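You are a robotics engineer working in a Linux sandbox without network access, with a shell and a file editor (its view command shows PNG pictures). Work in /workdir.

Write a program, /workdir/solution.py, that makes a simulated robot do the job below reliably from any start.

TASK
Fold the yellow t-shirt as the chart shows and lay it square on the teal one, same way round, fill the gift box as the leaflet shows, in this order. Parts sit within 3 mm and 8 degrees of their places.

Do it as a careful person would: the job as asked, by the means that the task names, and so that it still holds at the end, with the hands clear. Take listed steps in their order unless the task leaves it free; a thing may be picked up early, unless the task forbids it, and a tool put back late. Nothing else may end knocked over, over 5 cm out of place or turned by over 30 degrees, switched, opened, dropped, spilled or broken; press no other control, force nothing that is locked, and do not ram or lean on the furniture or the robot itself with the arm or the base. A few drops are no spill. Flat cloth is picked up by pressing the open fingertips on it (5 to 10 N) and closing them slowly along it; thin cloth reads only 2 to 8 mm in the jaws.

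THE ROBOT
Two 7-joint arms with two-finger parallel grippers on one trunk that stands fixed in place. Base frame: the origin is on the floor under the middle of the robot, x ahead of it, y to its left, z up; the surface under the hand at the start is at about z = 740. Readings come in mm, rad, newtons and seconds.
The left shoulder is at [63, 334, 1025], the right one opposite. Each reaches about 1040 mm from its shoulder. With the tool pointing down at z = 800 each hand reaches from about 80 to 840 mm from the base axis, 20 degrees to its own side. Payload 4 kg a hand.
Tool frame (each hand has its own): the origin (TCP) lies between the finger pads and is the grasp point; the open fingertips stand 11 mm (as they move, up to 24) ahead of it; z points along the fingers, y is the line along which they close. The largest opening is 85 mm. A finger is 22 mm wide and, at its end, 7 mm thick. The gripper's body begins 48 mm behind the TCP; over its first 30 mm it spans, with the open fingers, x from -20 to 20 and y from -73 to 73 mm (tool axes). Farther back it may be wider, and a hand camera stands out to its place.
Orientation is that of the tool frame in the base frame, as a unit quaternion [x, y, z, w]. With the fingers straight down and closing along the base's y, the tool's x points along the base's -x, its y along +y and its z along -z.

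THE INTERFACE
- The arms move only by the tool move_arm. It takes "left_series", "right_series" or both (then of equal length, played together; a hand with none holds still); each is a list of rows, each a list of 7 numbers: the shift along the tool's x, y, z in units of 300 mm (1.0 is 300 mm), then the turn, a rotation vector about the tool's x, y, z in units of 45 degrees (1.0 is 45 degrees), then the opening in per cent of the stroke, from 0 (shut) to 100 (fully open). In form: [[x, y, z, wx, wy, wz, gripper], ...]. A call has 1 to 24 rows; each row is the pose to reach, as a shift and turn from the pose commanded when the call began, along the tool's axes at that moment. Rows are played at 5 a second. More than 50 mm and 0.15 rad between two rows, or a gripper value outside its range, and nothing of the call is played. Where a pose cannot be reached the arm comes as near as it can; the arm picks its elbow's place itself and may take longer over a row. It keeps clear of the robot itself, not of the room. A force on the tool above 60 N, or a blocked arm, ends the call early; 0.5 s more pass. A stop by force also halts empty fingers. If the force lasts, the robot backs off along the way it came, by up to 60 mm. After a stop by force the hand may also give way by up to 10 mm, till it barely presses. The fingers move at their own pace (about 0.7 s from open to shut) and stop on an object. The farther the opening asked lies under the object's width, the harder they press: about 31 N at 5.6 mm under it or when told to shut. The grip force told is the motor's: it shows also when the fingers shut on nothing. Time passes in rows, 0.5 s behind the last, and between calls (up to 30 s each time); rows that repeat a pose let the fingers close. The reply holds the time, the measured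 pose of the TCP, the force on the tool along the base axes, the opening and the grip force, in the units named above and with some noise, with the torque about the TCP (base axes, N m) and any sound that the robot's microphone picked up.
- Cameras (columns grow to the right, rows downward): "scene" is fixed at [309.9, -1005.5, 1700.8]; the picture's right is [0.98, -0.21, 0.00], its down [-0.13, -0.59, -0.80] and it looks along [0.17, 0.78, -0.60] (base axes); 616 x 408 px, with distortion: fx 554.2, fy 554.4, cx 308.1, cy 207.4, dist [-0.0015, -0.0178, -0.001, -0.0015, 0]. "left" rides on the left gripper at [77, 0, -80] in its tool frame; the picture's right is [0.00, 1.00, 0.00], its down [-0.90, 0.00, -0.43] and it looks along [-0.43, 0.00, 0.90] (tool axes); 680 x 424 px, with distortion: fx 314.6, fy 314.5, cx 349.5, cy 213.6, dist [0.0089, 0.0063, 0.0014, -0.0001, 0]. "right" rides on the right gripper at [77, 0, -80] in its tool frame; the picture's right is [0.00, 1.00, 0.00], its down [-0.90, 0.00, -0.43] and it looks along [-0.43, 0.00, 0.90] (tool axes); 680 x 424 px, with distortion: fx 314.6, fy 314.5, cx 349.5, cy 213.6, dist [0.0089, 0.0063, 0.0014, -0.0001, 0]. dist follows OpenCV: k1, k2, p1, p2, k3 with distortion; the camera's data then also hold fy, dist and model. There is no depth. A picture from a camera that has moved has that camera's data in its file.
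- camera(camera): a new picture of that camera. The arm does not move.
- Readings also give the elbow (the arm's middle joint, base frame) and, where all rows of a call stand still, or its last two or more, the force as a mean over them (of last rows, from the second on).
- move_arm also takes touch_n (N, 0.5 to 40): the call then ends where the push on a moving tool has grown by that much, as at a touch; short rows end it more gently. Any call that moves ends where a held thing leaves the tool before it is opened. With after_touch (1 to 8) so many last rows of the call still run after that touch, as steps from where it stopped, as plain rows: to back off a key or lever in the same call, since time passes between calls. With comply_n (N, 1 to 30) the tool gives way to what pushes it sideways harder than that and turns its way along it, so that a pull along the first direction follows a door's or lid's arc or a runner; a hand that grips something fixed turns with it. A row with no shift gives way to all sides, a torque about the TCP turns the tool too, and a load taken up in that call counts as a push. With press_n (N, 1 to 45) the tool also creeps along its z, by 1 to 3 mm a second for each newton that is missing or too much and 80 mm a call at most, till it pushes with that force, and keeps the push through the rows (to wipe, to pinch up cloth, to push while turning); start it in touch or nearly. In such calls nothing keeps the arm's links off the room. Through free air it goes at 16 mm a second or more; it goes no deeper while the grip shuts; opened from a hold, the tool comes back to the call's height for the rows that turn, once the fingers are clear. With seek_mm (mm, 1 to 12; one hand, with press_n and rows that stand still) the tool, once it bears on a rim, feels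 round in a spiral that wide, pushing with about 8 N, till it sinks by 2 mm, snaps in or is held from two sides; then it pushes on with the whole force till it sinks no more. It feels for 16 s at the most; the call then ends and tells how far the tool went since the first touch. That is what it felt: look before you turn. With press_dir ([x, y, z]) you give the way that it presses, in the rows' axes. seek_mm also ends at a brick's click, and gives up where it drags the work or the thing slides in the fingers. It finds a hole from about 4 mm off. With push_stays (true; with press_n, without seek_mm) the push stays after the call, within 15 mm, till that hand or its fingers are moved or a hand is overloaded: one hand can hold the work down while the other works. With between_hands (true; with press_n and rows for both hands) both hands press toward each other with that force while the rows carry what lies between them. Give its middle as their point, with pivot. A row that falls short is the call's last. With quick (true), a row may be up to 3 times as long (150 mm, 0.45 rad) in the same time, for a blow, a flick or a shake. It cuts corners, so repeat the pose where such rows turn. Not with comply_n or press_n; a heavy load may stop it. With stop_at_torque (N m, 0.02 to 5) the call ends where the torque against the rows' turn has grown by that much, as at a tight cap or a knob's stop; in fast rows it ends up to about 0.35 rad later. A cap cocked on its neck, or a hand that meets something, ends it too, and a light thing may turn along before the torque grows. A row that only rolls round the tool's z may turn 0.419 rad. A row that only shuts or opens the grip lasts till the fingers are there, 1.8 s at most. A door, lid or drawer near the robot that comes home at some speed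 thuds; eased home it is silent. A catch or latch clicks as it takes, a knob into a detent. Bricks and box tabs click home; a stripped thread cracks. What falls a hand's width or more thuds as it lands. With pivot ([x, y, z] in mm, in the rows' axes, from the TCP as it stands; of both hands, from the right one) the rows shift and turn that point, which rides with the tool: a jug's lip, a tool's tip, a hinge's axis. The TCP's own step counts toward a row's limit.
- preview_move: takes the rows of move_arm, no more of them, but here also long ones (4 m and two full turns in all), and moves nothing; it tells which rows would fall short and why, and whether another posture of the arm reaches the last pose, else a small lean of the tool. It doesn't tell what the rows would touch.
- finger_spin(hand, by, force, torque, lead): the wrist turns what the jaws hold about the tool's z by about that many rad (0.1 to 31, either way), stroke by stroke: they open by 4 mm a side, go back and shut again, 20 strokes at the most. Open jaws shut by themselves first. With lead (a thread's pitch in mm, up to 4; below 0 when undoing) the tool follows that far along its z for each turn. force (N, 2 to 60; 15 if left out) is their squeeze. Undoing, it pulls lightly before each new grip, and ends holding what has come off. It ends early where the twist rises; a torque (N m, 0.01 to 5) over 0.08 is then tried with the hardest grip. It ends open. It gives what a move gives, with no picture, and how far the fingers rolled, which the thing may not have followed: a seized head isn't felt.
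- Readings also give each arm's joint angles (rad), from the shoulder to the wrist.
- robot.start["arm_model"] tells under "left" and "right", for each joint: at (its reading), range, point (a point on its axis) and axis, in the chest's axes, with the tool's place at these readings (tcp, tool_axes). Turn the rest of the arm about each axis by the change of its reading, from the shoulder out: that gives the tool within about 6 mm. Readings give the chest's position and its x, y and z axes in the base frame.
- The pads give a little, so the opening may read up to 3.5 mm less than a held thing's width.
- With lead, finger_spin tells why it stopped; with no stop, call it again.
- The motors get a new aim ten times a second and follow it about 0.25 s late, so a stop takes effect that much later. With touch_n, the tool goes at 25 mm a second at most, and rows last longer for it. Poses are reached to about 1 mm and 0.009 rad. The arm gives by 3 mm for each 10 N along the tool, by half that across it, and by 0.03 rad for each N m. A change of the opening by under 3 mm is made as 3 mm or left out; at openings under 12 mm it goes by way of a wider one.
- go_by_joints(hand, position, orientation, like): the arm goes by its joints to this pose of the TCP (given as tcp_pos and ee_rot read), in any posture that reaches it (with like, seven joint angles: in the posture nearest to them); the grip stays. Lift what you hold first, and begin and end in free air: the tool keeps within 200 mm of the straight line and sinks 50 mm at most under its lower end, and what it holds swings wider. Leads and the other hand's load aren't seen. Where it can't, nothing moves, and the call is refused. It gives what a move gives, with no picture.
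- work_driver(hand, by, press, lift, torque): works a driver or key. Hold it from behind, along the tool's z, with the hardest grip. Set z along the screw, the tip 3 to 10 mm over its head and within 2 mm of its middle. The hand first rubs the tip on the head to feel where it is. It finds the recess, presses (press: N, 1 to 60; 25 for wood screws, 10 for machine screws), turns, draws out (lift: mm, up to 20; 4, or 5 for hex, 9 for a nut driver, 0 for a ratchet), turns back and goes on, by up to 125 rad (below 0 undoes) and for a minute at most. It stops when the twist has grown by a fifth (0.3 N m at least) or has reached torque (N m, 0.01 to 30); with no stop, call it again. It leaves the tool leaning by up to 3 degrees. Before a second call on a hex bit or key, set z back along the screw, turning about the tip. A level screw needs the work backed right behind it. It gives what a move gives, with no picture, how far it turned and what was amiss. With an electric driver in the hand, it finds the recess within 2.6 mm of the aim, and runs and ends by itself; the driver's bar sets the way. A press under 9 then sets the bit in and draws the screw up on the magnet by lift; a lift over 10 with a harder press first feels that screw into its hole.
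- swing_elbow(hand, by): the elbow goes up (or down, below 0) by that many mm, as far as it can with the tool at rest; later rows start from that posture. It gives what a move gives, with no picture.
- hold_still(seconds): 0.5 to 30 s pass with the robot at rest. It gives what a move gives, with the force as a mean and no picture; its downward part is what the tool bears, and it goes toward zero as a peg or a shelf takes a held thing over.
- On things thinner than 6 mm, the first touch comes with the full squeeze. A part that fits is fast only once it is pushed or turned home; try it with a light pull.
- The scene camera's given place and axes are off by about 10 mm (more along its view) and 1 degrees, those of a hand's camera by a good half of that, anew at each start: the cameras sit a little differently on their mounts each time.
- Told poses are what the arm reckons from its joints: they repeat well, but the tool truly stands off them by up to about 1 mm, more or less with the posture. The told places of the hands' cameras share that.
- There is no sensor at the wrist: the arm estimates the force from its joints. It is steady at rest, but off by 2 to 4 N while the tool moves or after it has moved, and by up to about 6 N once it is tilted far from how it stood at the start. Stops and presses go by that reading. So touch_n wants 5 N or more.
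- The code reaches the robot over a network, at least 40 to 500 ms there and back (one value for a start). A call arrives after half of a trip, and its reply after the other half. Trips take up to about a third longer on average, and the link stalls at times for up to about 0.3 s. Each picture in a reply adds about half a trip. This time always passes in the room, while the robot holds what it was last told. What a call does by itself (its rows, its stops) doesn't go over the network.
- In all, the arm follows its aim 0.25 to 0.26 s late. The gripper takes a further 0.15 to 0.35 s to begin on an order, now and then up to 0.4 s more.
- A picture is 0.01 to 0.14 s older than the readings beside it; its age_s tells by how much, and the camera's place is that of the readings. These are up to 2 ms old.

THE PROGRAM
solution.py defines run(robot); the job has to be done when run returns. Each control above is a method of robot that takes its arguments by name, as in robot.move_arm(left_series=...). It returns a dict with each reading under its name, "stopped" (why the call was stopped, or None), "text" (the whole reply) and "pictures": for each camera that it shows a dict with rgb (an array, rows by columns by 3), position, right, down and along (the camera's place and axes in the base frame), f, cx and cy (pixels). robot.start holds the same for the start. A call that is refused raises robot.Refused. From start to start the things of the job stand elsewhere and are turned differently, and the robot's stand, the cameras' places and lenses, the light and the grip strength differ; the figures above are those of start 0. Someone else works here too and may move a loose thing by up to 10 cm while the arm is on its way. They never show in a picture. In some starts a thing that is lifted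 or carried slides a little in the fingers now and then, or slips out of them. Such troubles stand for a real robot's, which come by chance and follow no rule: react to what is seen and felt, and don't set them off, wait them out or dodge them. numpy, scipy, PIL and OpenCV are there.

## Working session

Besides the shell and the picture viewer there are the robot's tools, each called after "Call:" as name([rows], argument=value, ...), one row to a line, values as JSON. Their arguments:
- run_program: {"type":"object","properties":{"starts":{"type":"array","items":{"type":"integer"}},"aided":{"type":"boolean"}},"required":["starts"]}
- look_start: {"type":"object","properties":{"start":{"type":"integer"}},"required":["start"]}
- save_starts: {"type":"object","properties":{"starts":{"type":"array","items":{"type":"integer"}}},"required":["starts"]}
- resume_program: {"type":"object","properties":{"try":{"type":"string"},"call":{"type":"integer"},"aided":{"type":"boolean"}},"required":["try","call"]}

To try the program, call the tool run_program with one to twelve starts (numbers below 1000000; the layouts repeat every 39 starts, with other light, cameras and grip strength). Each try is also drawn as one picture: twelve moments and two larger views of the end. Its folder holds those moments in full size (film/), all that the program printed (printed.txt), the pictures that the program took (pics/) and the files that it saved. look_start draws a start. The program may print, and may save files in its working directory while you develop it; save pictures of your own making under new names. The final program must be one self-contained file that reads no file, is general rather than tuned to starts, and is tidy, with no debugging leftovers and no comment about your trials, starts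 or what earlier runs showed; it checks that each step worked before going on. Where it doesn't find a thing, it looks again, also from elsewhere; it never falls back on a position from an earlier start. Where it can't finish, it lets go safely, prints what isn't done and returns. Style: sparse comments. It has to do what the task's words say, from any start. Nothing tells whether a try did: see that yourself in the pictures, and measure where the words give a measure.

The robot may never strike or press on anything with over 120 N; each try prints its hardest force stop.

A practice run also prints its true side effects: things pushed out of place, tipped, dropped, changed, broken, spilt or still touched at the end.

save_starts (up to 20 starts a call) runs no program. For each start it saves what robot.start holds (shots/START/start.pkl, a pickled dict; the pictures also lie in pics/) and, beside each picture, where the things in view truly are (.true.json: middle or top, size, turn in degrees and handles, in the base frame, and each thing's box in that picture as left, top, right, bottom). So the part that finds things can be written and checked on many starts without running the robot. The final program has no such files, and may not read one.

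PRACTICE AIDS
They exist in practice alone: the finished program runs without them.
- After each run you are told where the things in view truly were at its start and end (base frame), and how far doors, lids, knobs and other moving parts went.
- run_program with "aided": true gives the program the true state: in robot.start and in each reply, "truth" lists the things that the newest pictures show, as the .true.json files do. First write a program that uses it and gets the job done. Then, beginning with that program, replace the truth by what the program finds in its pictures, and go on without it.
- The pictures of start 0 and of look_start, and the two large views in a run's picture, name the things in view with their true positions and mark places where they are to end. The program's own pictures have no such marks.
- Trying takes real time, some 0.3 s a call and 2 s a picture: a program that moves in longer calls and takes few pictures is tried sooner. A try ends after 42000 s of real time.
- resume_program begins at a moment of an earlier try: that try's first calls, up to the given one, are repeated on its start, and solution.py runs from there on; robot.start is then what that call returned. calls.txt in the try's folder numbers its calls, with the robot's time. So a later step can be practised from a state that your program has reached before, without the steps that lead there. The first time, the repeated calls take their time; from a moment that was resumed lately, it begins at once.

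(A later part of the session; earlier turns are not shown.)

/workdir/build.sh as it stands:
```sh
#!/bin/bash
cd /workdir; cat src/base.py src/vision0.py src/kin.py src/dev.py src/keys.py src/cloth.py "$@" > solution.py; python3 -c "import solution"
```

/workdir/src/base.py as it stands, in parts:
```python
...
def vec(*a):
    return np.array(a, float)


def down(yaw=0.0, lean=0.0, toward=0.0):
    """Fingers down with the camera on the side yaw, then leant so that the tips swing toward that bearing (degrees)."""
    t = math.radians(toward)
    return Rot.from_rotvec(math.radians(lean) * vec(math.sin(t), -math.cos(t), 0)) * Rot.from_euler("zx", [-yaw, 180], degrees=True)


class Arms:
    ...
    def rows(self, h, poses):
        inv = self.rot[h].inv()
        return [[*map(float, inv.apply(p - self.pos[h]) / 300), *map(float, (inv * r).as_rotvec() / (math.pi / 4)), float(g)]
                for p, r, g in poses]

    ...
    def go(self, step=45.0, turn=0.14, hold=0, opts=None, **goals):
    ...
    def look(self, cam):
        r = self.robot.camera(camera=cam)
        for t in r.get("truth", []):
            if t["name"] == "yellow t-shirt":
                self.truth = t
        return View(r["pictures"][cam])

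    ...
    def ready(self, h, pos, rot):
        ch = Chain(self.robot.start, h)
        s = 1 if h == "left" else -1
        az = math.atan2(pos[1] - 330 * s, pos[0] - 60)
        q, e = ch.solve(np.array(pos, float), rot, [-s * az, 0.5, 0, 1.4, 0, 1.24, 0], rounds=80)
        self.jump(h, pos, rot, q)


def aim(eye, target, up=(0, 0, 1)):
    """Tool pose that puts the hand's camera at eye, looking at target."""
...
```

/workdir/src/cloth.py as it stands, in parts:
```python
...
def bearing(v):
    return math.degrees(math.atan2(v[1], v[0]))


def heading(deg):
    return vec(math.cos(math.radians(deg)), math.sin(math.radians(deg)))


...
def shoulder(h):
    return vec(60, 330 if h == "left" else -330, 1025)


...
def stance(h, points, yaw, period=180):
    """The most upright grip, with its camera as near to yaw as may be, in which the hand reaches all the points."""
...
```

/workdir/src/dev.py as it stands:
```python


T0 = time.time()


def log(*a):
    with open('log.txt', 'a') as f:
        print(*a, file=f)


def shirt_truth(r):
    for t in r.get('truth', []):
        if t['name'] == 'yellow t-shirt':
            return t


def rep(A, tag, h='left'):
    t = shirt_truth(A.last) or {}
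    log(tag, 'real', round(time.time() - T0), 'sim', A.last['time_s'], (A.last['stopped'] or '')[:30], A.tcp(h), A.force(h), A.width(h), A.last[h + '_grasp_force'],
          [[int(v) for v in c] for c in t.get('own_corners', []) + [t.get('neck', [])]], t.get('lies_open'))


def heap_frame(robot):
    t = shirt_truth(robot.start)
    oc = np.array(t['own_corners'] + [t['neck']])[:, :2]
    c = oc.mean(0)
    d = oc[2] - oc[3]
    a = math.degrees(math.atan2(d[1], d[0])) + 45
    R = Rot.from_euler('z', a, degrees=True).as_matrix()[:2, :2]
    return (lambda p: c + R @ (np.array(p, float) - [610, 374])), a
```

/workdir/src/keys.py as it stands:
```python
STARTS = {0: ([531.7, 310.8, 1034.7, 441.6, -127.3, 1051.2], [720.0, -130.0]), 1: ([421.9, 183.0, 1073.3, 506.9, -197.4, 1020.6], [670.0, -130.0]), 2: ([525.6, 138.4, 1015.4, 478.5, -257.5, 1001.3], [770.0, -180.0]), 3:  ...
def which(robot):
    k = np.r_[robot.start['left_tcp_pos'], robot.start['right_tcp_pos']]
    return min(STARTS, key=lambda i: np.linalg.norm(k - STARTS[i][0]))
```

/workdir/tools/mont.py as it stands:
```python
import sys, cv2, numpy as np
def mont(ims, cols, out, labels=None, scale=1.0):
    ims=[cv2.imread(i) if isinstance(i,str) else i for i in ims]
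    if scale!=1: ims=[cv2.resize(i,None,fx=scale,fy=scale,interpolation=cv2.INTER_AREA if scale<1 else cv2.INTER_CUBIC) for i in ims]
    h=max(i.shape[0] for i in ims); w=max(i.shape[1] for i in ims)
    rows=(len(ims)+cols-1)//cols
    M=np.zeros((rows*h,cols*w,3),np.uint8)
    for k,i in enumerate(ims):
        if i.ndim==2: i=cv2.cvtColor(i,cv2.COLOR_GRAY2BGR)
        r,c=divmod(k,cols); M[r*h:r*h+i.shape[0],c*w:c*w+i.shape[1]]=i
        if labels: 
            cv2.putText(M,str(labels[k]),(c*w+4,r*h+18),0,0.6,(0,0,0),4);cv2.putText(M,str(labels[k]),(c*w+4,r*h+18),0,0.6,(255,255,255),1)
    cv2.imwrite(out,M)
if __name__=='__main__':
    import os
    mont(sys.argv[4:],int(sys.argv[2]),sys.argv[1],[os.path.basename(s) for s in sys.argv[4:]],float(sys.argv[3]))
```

View /workdir/view/a.png

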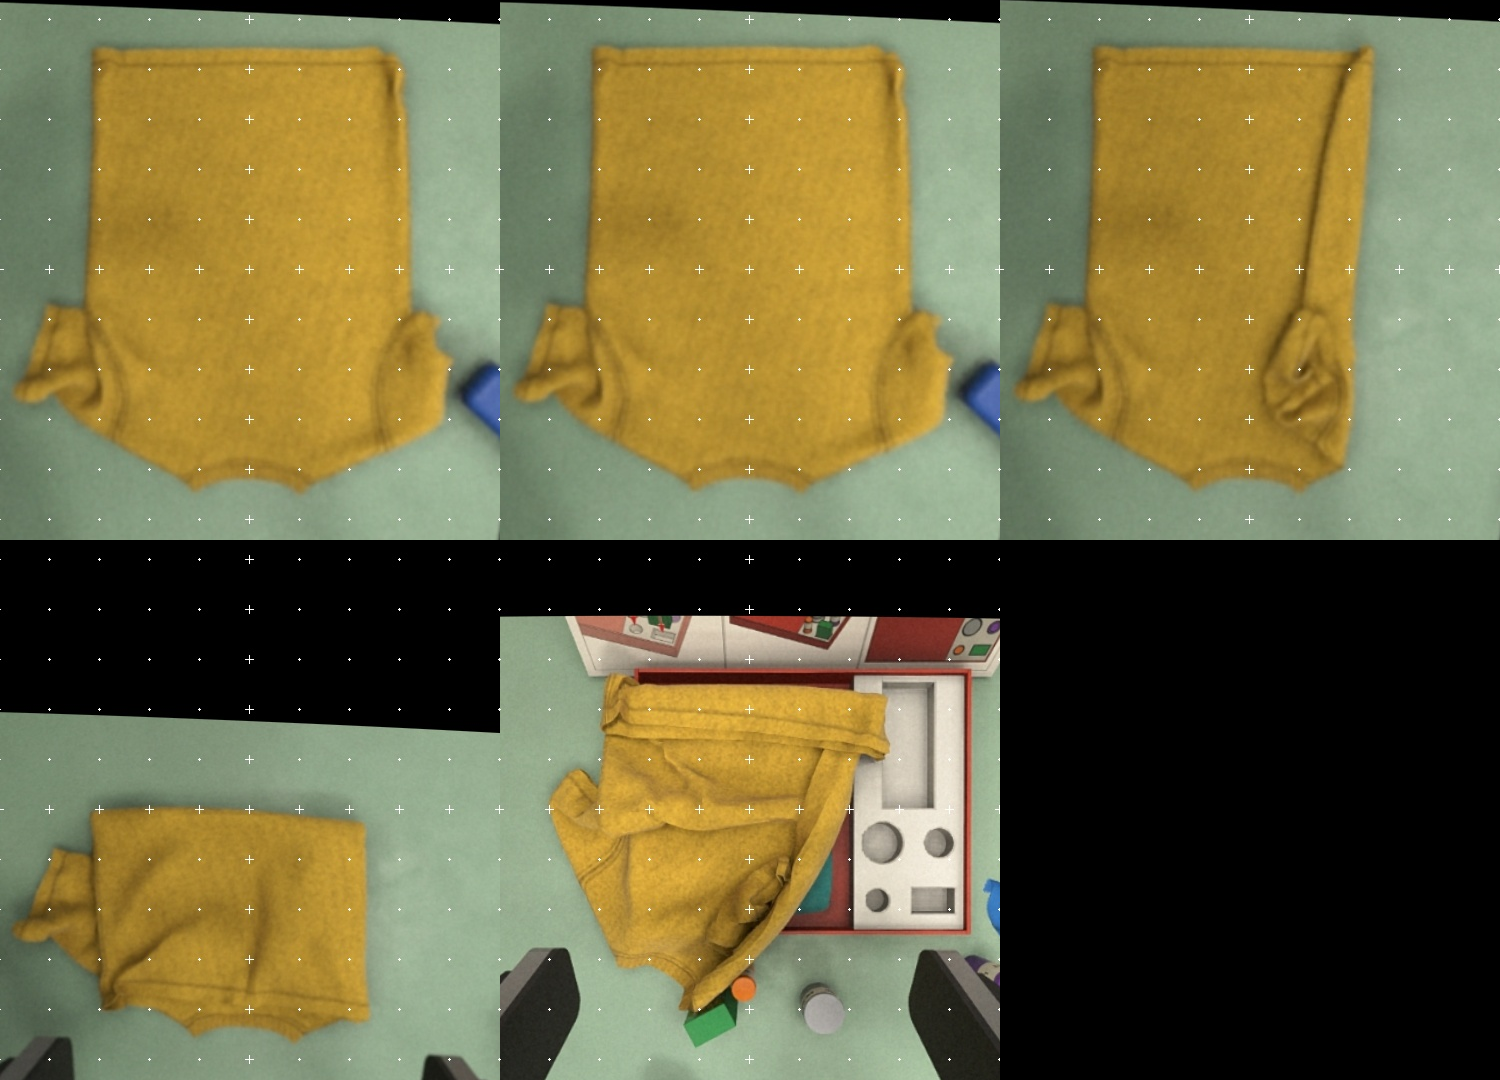

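```bash
cd /workdir; python3 tools/mont.py view/a.png 3 0.72 runs/011_start25/pics/015_right.png runs/011_start25/pics/017_right.png runs/011_start25/pics/026_scene.png runs/011_start12/pics/014_right.png runs/011_start12/pics/016_right.png runs/011_start12/pics/024_scene.png runs/011_start26/pics/018_right.png runs/011_start31/pics/013_right.png runs/011_start25/pics/046_scene.png; ls runs/00[5-9]*/pics | grep png | tr '\n' ' '
```

```text
000_left.png 000_right.png 000_scene.png 002_left.png 003_right.png 006_left.png 009_left.png 013_left.png 017_left.png 020_left.png 024_left.png 028_left.png 031_left.png 035_left.png 038_left.png 042_right.png 045_right.png 000_left.png 000_right.png 000_scene.png 000_left.png 000_right.png 000_scene.png 006_left.png 009_left.png 013_left.png 015_left.png 016_right.png 020_left.png 021_right.png 022_scene.png 000_left.png 000_right.png 000_scene.png 006_left.png 009_left.png 014_left.png 017_right.png 019_right.png 022_right.png 023_scene.png 000_left.png 000_right.png 000_scene.png 006_left.png 009_left.png 014_left.png 017_right.png 020_right.png 023_right.png 024_scene.png 000_left.png 000_right.png 000_scene.png 006_left.png 009_left.png 014_left.png 016_right.png 019_right.png 021_right.png 023_scene.png 024_scene.png 026_right.png 029_right.png 031_right.png 034_right.png 036_right.png 039_right.png 
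```

View /workdir/view/a.png

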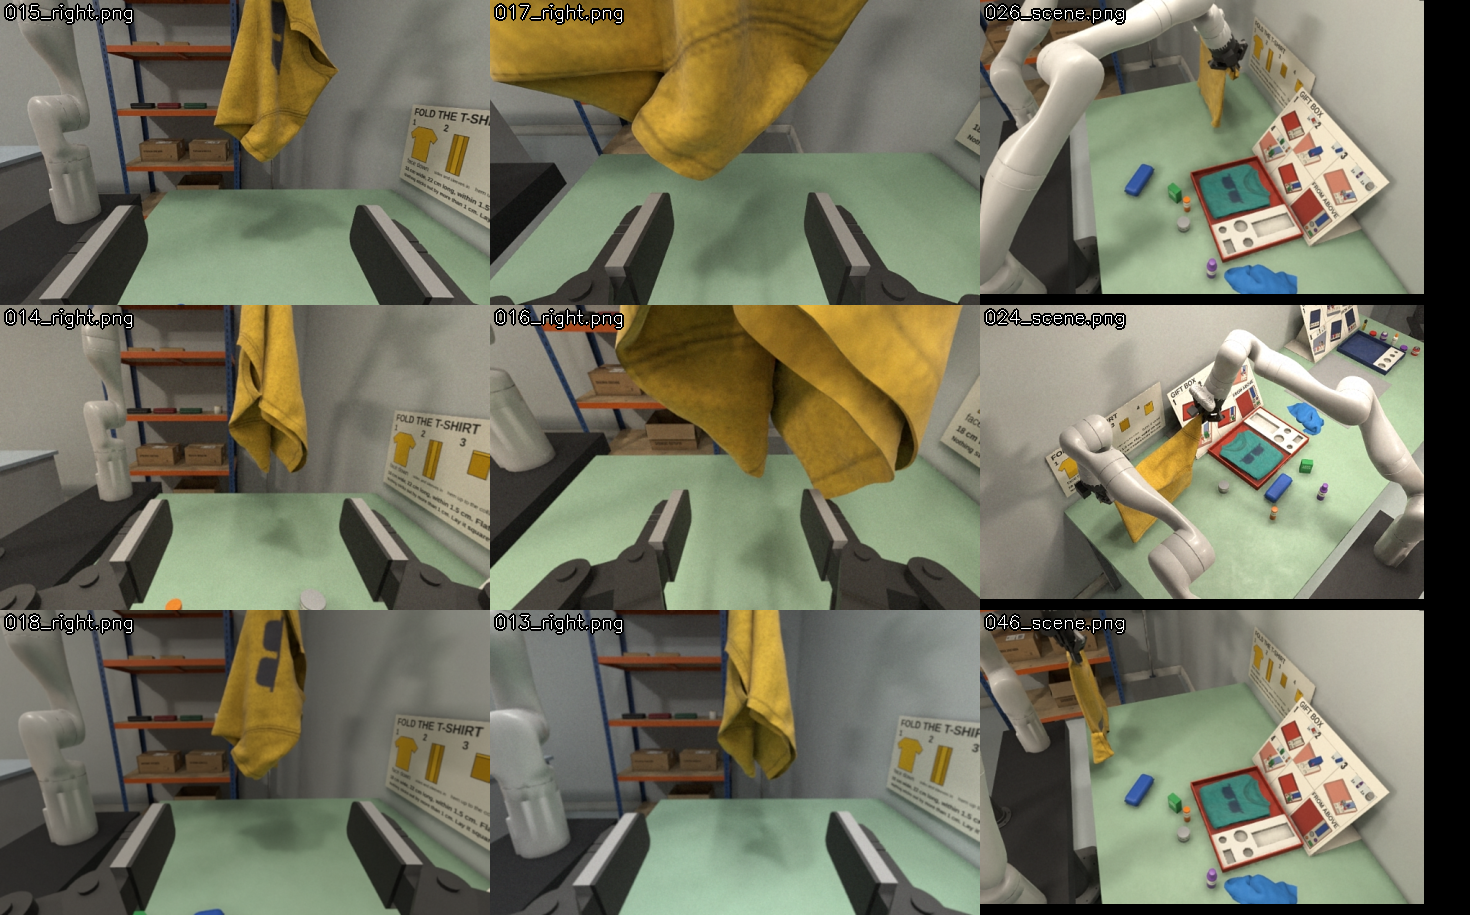

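```bash
cd /workdir; python3 tools/mont.py view/a.png 3 0.72 runs/004_start0/pics/0{02_left,03_right,06_left,09_left,13_left,17_left,20_left,24_left,28_left,31_left,42_right,45_right}.png
```

```text
[ WARN:0@0.007] global loadsave.cpp:275 findDecoder imread_('runs/004_start0/pics/002_left.png'): can't open/read file: check file path/integrity
[ WARN:0@0.007] global loadsave.cpp:275 findDecoder imread_('runs/004_start0/pics/003_right.png'): can't open/read file: check file path/integrity
[ WARN:0@0.007] global loadsave.cpp:275 findDecoder imread_('runs/004_start0/pics/006_left.png'): can't open/read file: check file path/integrity
[ WARN:0@0.007] global loadsave.cpp:275 findDecoder imread_('runs/004_start0/pics/009_left.png'): can't open/read file: check file path/integrity
[ WARN:0@0.007] global loadsave.cpp:275 findDecoder imread_('runs/004_start0/pics/013_left.png'): can't open/read file: check file path/integrity
[ WARN:0@0.021] global loadsave.cpp:275 findDecoder imread_('runs/004_start0/pics/020_left.png'): can't open/read file: check file path/integrity
[ WARN:0@0.021] global loadsave.cpp:275 findDecoder imread_('runs/004_start0/pics/024_left.png'): can't open/read file: check file path/integrity
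[ WARN:0@0.021] global loadsave.cpp:275 findDecoder imread_('runs/004_start0/pics/028_left.png'): can't open/read file: check file path/integrity
[ WARN:0@0.021] global loadsave.cpp:275 findDecoder imread_('runs/004_start0/pics/031_left.png'): can't open/read file: check file path/integrity
[ WARN:0@0.021] global loadsave.cpp:275 findDecoder imread_('runs/004_start0/pics/042_right.png'): can't open/read file: check file path/integrity
[ WARN:0@0.021] global loadsave.cpp:275 findDecoder imread_('runs/004_start0/pics/045_right.png'): can't open/read file: check file path/integrity
Traceback (most recent call last):
  File "/workdir/tools/mont.py", line 16, in <module>
    mont(sys.argv[4:],int(sys.argv[2]),sys.argv[1],[os.path.basename(s) for s in sys.argv[4:]],float(sys.argv[3]))
    ~~~~^^^^^^^^^^^^^^^^^^^^^^^^^^^^^^^^^^^^^^^^^^^^^^^^^^^^^^^^^^^^^^^^^^^^^^^^^^^^^^^^^^^^^^^^^^^^^^^^^^^^^^^^^^
  File "/workdir/tools/mont.py", line 4, in mont
    if scale!=1: ims=[cv2.resize(i,None,fx=scale,fy=scale,interpolation=cv2.INTER_AREA if scale<1 else cv2.INTER_CUBIC) for i in ims]
                      ~~~~~~~~~~^^^^^^^^^^^^^^^^^^^^^^^^^^^^^^^^^^^^^^^^^^^^^^^^^^^^^^^^^^^^^^^^^^^^^^^^^^^^^^^^^^^^^^^
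cv2.error: OpenCV(4.12.0) /io/opencv/modules/imgproc/src/resize.cpp:4208: error: (-215:Assertion failed) !ssize.empty() in function 'resize'
```

View /workdir/view/a.png

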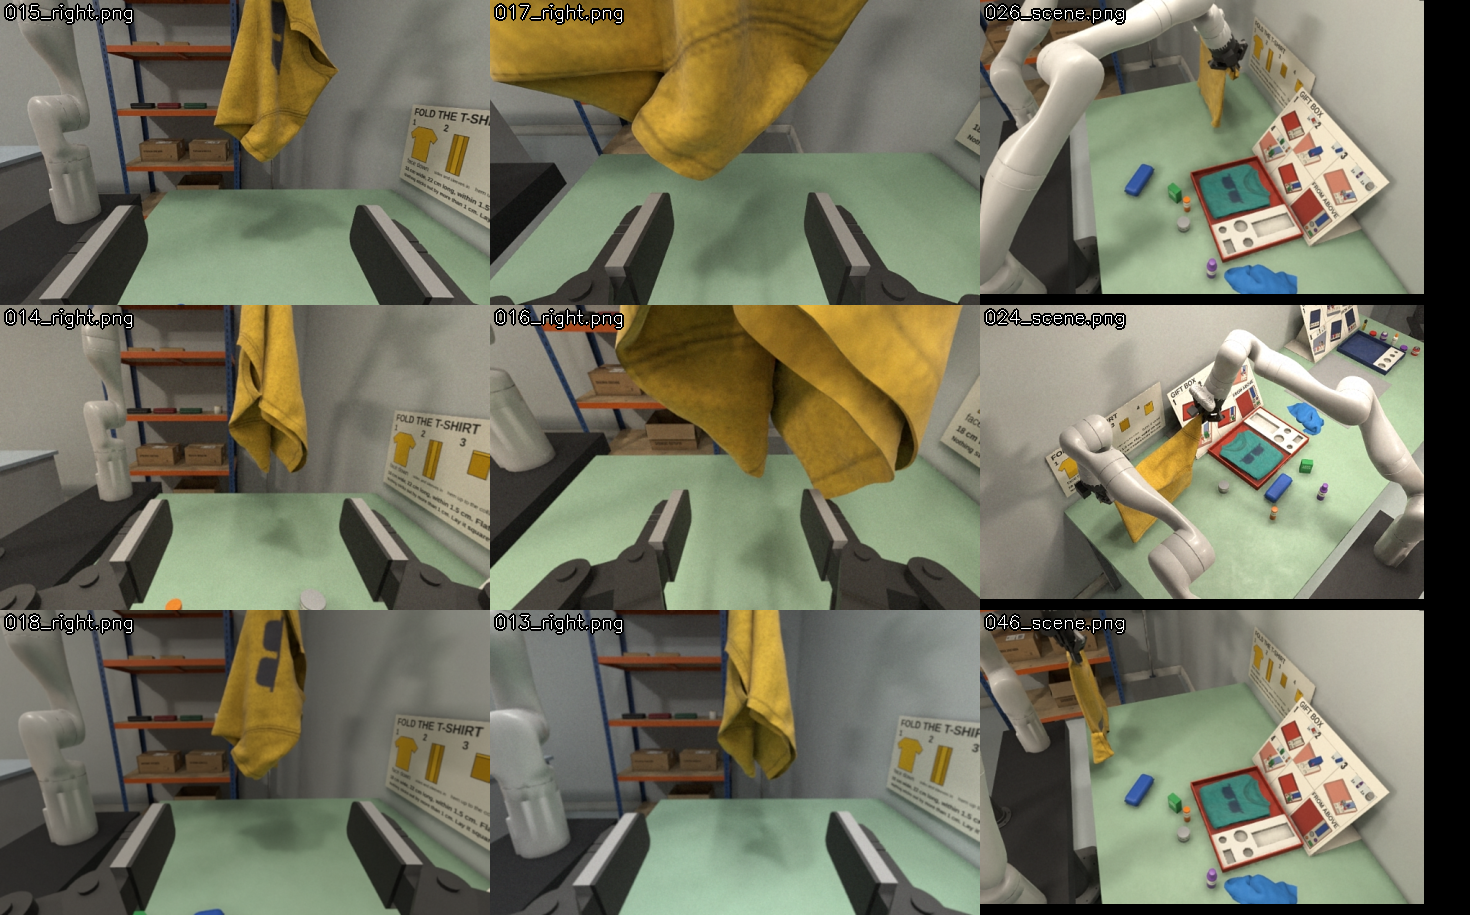

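```bash
cd /workdir; python3 tools/mont.py view/a.png 3 0.72 runs/002_start1/pics/0{02_left,03_right,06_left,09_left,13_left,17_left,20_left,24_left,28_left,31_left,42_right,45_right}.png 2>&1 | tail -2; ls runs/002_start1/pics | grep png | tr '\n' ' '; ls runs/004_start0/pics | grep png | tr '\n' ' '
```

```text
cv2.error: OpenCV(4.12.0) /io/opencv/modules/imgproc/src/resize.cpp:4208: error: (-215:Assertion failed) !ssize.empty() in function 'resize'

000_left.png 000_right.png 000_scene.png 000_left.png 000_right.png 000_scene.png 004_left.png 005_right.png 007_left.png 008_right.png 010_left.png 011_right.png 014_left.png 015_right.png 017_left.png 018_right.png 021_left.png 022_right.png 
```

View /workdir/view/a.png

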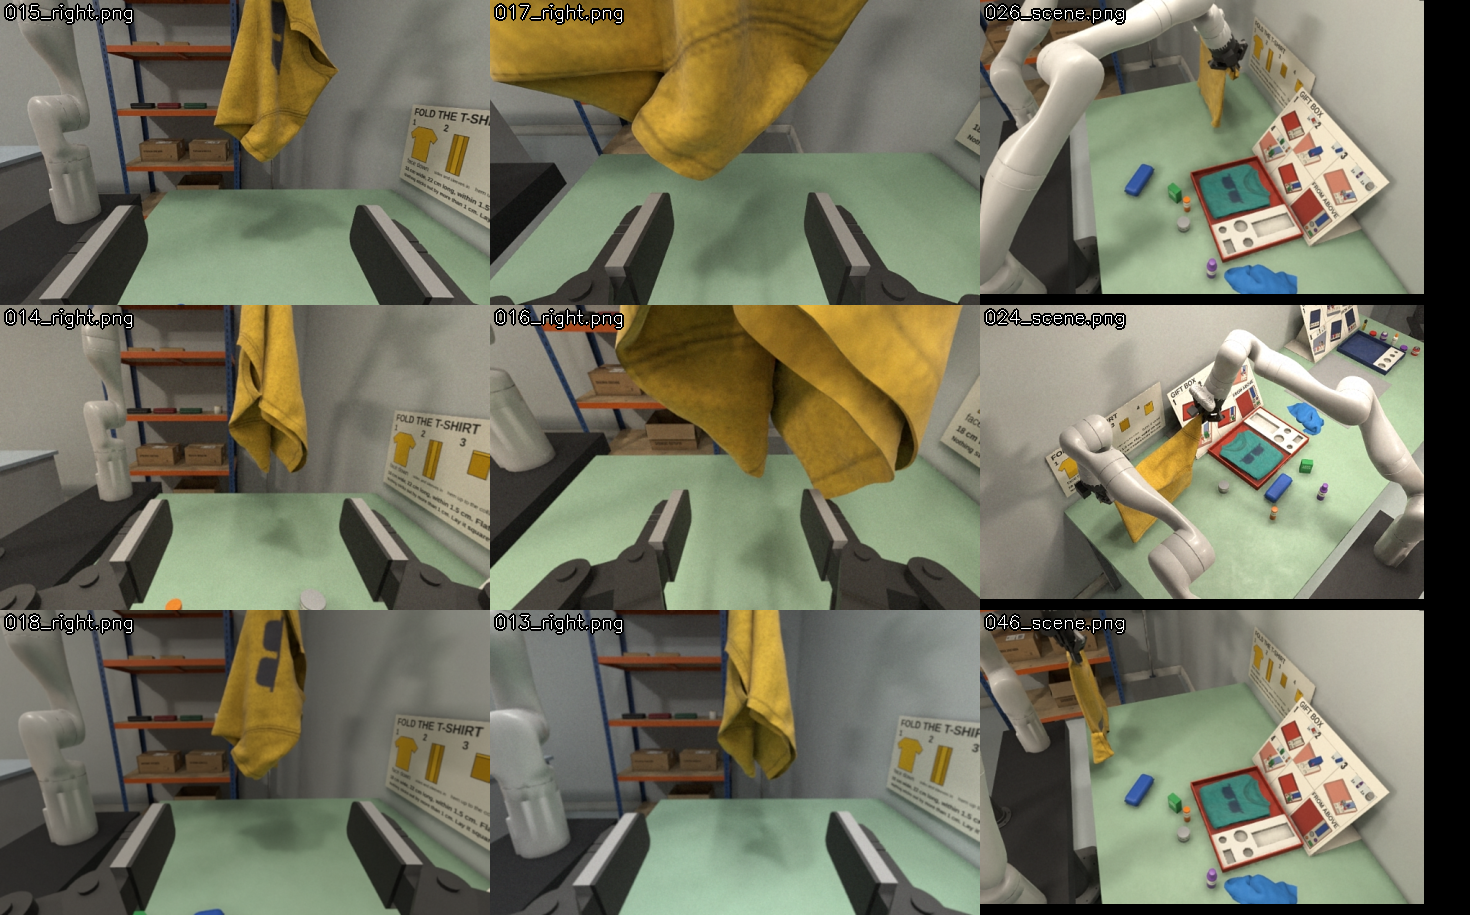

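```bash
cd /workdir; rm -f view/a.png; python3 tools/mont.py view/a.png 4 0.55 runs/004_start0/pics/0[0-2][1-9]_*.png runs/004_start0/pics/010_left.png runs/005_start0/pics/0{02_left,06_left,09_left,13_left}.png && echo ok
```

```text
ok
```

View /workdir/view/a.png

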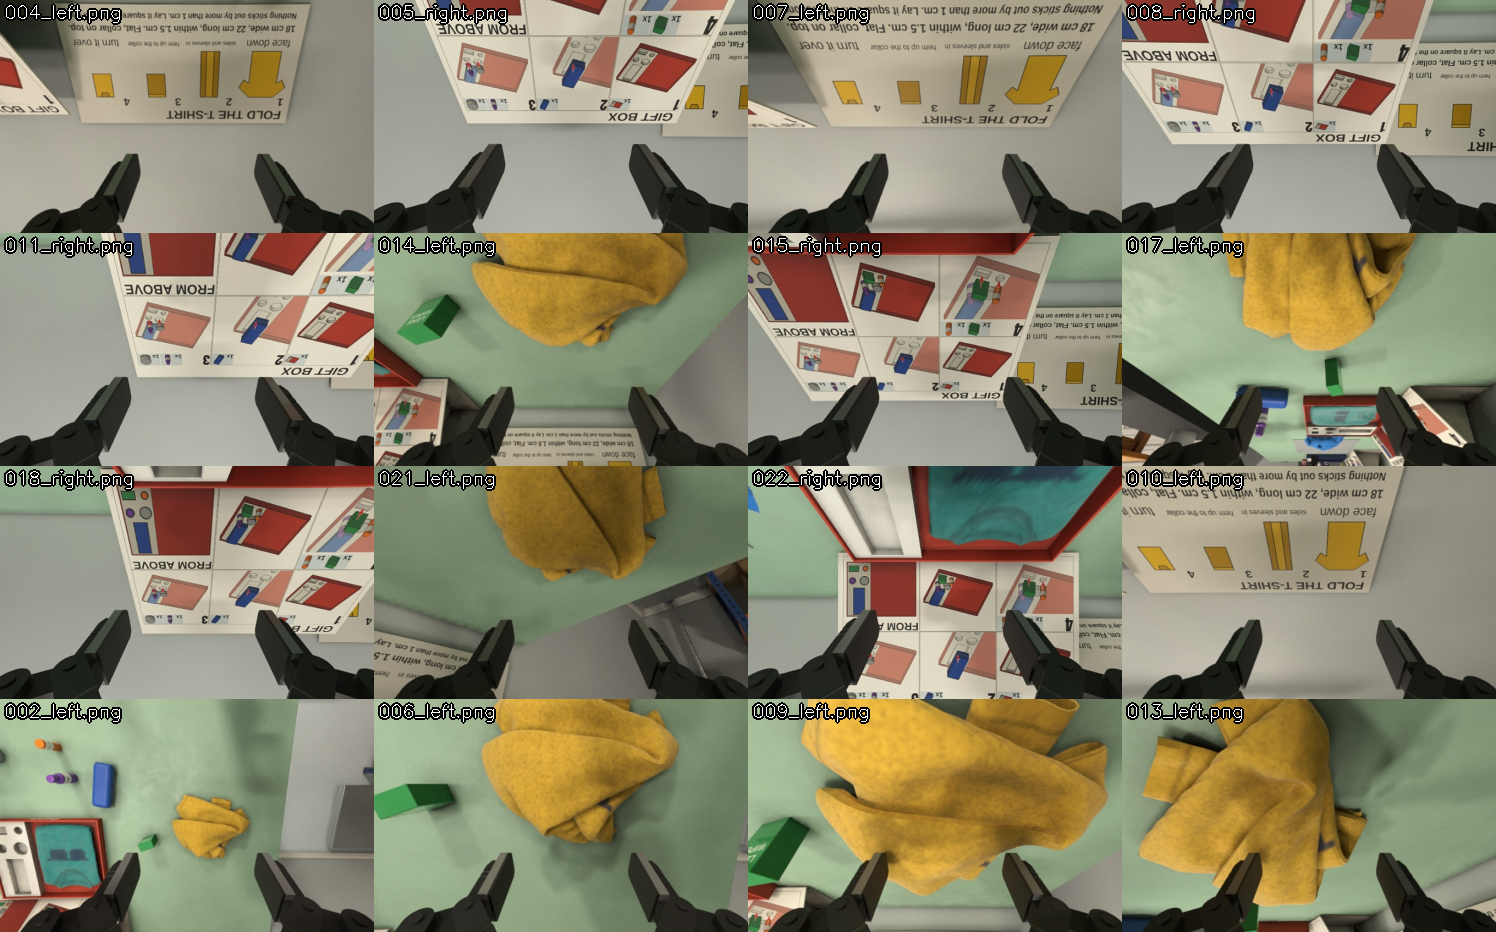

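```bash
cd /workdir; python3 - <<'E'
import json,glob,numpy as np,pickle
exec(open('src/keys.py').read())
items={}
for n in range(39):
    seen={}
    for f in glob.glob(f'shots/{n}/pics/*.true.json'):
        for x in json.load(open(f)): seen[x['name']]=x
    b=np.array(STARTS[n][1])
    for k,x in seen.items():
        items.setdefault(k,[]).append(np.r_[np.array(x['centre'][:2])-b,n])
for k,v in items.items():
    v=np.array(v); print(k,len(v),v[:,:2].min(0),v[:,:2].max(0))
import cv2
M=np.full((900,1300,3),255,np.uint8)
P=lambda x,y:(int(760-y),int(350-x))
cv2.rectangle(M,P(131,166),P(-131,-166),(0,0,200),1); cv2.rectangle(M,P(330,730),P(-470,-600),(0,120,0),1)
col={'small glasses case':(200,50,0),'strap tin':(120,120,120),'lens mist bottle':(160,0,120),'sun stick':(0,130,255),'wipes box':(0,160,0),'yellow t-shirt':(0,200,230),'blue cloth':(255,200,0)}
for k,c in col.items():
    for x,y,n in items[k]: cv2.circle(M,P(x,y),7,c,-1); cv2.putText(M,str(int(n)),(P(x,y)[0]+7,P(x,y)[1]+4),0,0.35,(0,0,0),1)
cv2.imwrite('view/a.png',M[200:])
E
cat > src/exp10.py <<'E'


def gaze(eye, target, roll):
    pos, rot = aim(eye, target, np.r_[heading(roll), 0.3])
    rot = rot * Rot.from_euler('y', -10, degrees=True)
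    return np.array(eye, float) - rot.apply([77, 0, -80]), rot


def run(robot):
    A = Arms(robot)
    n = which(robot); bx, by = STARTS[n][1]
    seen = {t['name']: t for t in robot.start['truth']}
    def look(h, tag):
        r = robot.camera(camera=h)
        for t in r.get('truth', []): seen[t['name']] = t
        log('PIC', tag, h, A.last[h + '_tcp_pos'], A.last[h + '_ee_rot'], r['pictures'][h].get('age_s'))
    for h, y in (('left', 280), ('right', -250)):
        A.ready(h, *gaze([450, y, 1380], [450, y, 740], 0))
    look('left', 'survey'); look('right', 'survey')
    T = vec(bx + 20, by + 20, 770)
    for h in ('right', 'left'):
        b = bearing(T - shoulder(h)); R = Rot.from_euler('z', b, degrees=True)
        for off, roll in (((-200, 0, 380), 0), ((-230, 170, 270), -80), ((-330, 0, 230), 0), ((-230, -170, 270), 80), ((-120, 0, 260), 20)):
            A.go(**{h: gaze(T + R.apply(off), T, b + roll)}, hold=1); look(h, 'cal')
        if h == 'right':
            for p in ((bx + 40, by - 104), (bx - 55, by - 104)):
                r = stance(h, [vec(*p, 860)], 0); A.go(right=([*p, 900], r), hold=1); look(h, 'pocket')
            pv = robot.preview_move(right_series=A.rows(h, [(vec(1300, -300, 800), down(0), 100)])); log(pv.keys(), pv['text'])
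            pv = robot.preview_move(right_series=A.rows(h, [(vec(500, -300, 900), down(0), 100)])); log(pv['text'])
            pv = robot.preview_move(right_series=A.rows(h, [(vec(400, -100, 1000), down(0), 100), (A.pos['left'], down(0), 100)])); log(pv['text'])
            A.go(right=([380, -450, 1050], down(0)))
    c = np.array(seen['yellow t-shirt']['centre'], float)
    for d in ((-60, 0), (-130, 60), (-130, -60)):
        A.go(left=gaze([c[0] + d[0], c[1] + d[1], 1100], c, 0), hold=1); look('left', 'heap')
    A.go(left=([380, 450, 1050], down(0)))
    for name in ('small glasses case', 'strap tin', 'lens mist bottle', 'sun stick', 'wipes box'):
        if name not in seen: continue
        c = np.array(seen[name]['centre'], float)
        h = 'right' if c[1] < 50 else 'left'
        A.go(**{h: gaze([c[0], c[1], 1020], c, bearing(c - shoulder(h)))}, hold=1); look(h, name.split()[-1])
        A.go(**{h: ([400, 400 if h == 'left' else -400, 1000], down(0))})
    import json; json.dump(seen, open('seen.json', 'w'))
E
./build.sh src/exp10.py
```

```text
Traceback (most recent call last):
  File "<stdin>", line 7, in <module>
TypeError: string indices must be integers, not 'str'
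```

View /workdir/view/a.png

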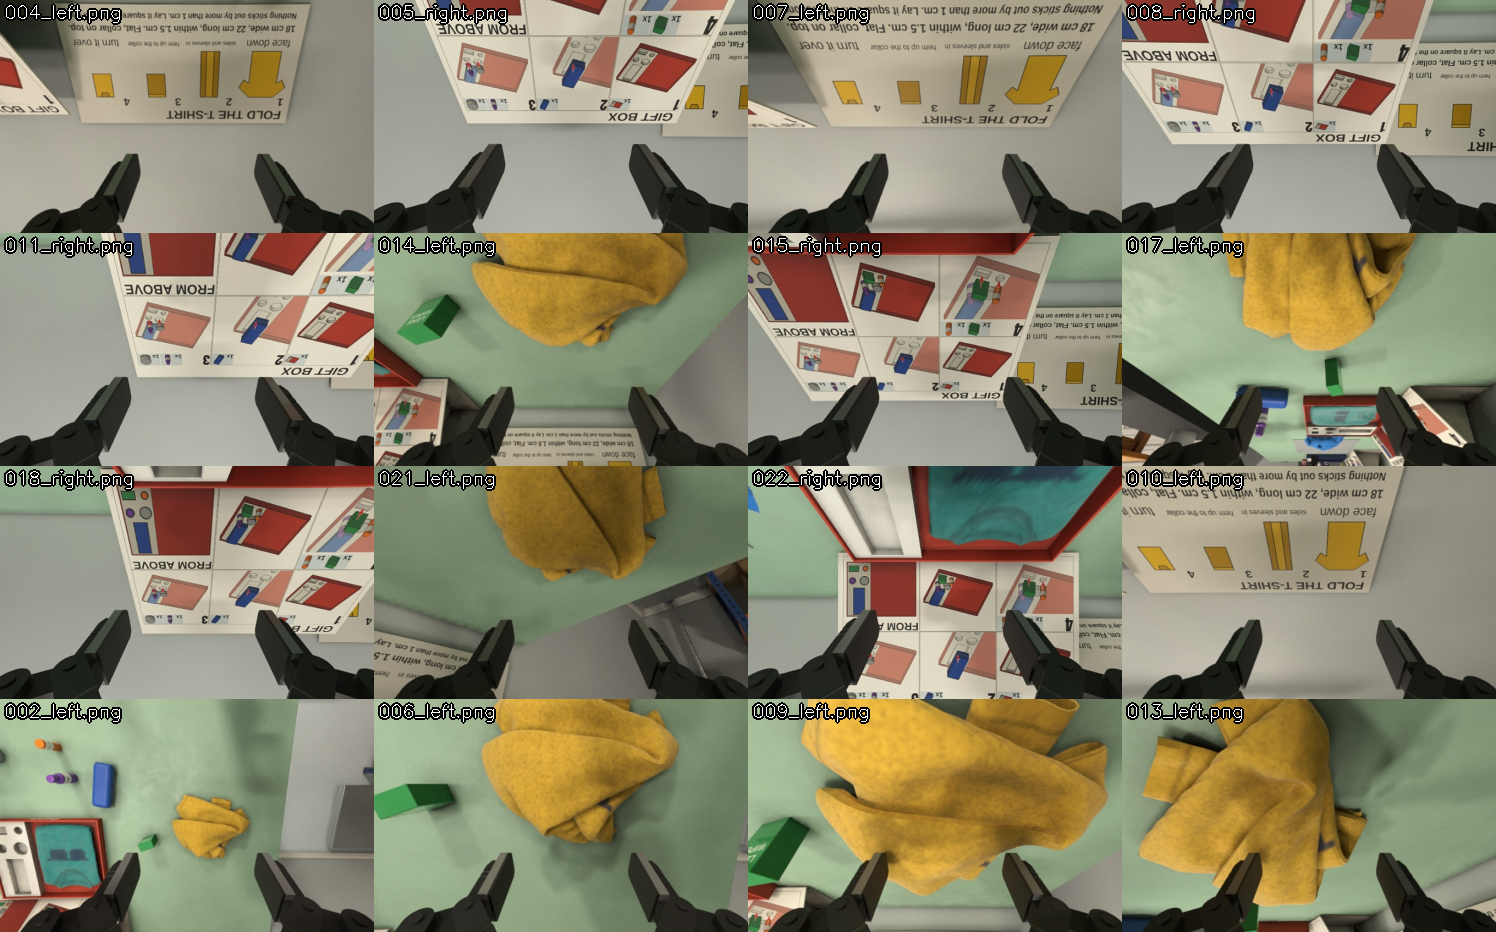

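```bash
cd /workdir; rm -f view/a.png; python3 - <<'E'
import json,glob,numpy as np,pickle
exec(open('src/keys.py').read())
items={}
for n in range(39):
    seen={}
    for f in glob.glob(f'shots/{n}/pics/*.true.json'):
        j=json.load(open(f))
        if isinstance(j,dict): j=[v for v in j.values() if isinstance(v,list)][0]
        for x in j: seen[x['name']]=x
    b=np.array(STARTS[n][1])
    for k,x in seen.items():
        items.setdefault(k,[]).append(np.r_[np.array(x['centre'][:2])-b,n])
for k,v in items.items():
    v=np.array(v); print(k,len(v),v[:,:2].min(0),v[:,:2].max(0))
import cv2
M=np.full((900,1300,3),255,np.uint8)
P=lambda x,y:(int(760-y),int(350-x))
cv2.rectangle(M,P(131,166),P(-131,-166),(0,0,200),1); cv2.rectangle(M,P(330,730),P(-470,-600),(0,120,0),1)
col={'small glasses case':(200,50,0),'strap tin':(120,120,120),'lens mist bottle':(160,0,120),'sun stick':(0,130,255),'wipes box':(0,160,0),'yellow t-shirt':(0,200,230),'blue cloth':(255,200,0)}
for k,c in col.items():
    for x,y,n in items[k]: cv2.circle(M,P(x,y),7,c,-1); cv2.putText(M,str(int(n)),(P(x,y)[0]+7,P(x,y)[1]+4),0,0.35,(0,0,0),1)
cv2.imwrite('view/a.png',M[200:850,:1150])
E
```

```text
yellow t-shirt 39 [-107.  385.] [ 38. 535.]
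small glasses case 39 [-346.   -9.] [ -6. 359.]
strap tin 39 [-404. -253.] [-35. 314.]
lens mist bottle 39 [-381. -288.] [-116.  291.]
sun stick 39 [-381. -263.] [-20. 232.]
wipes box 39 [-327.  -68.] [-12. 337.]
folded teal t-shirt 35 [-3. 55.] [-3. 55.]
gift box 36 [0. 0.] [0. 0.]
blue cloth 32 [ -54. -262.] [ -54. -262.]
gift box leaflet 3 [231.  10.] [231.  10.]
```

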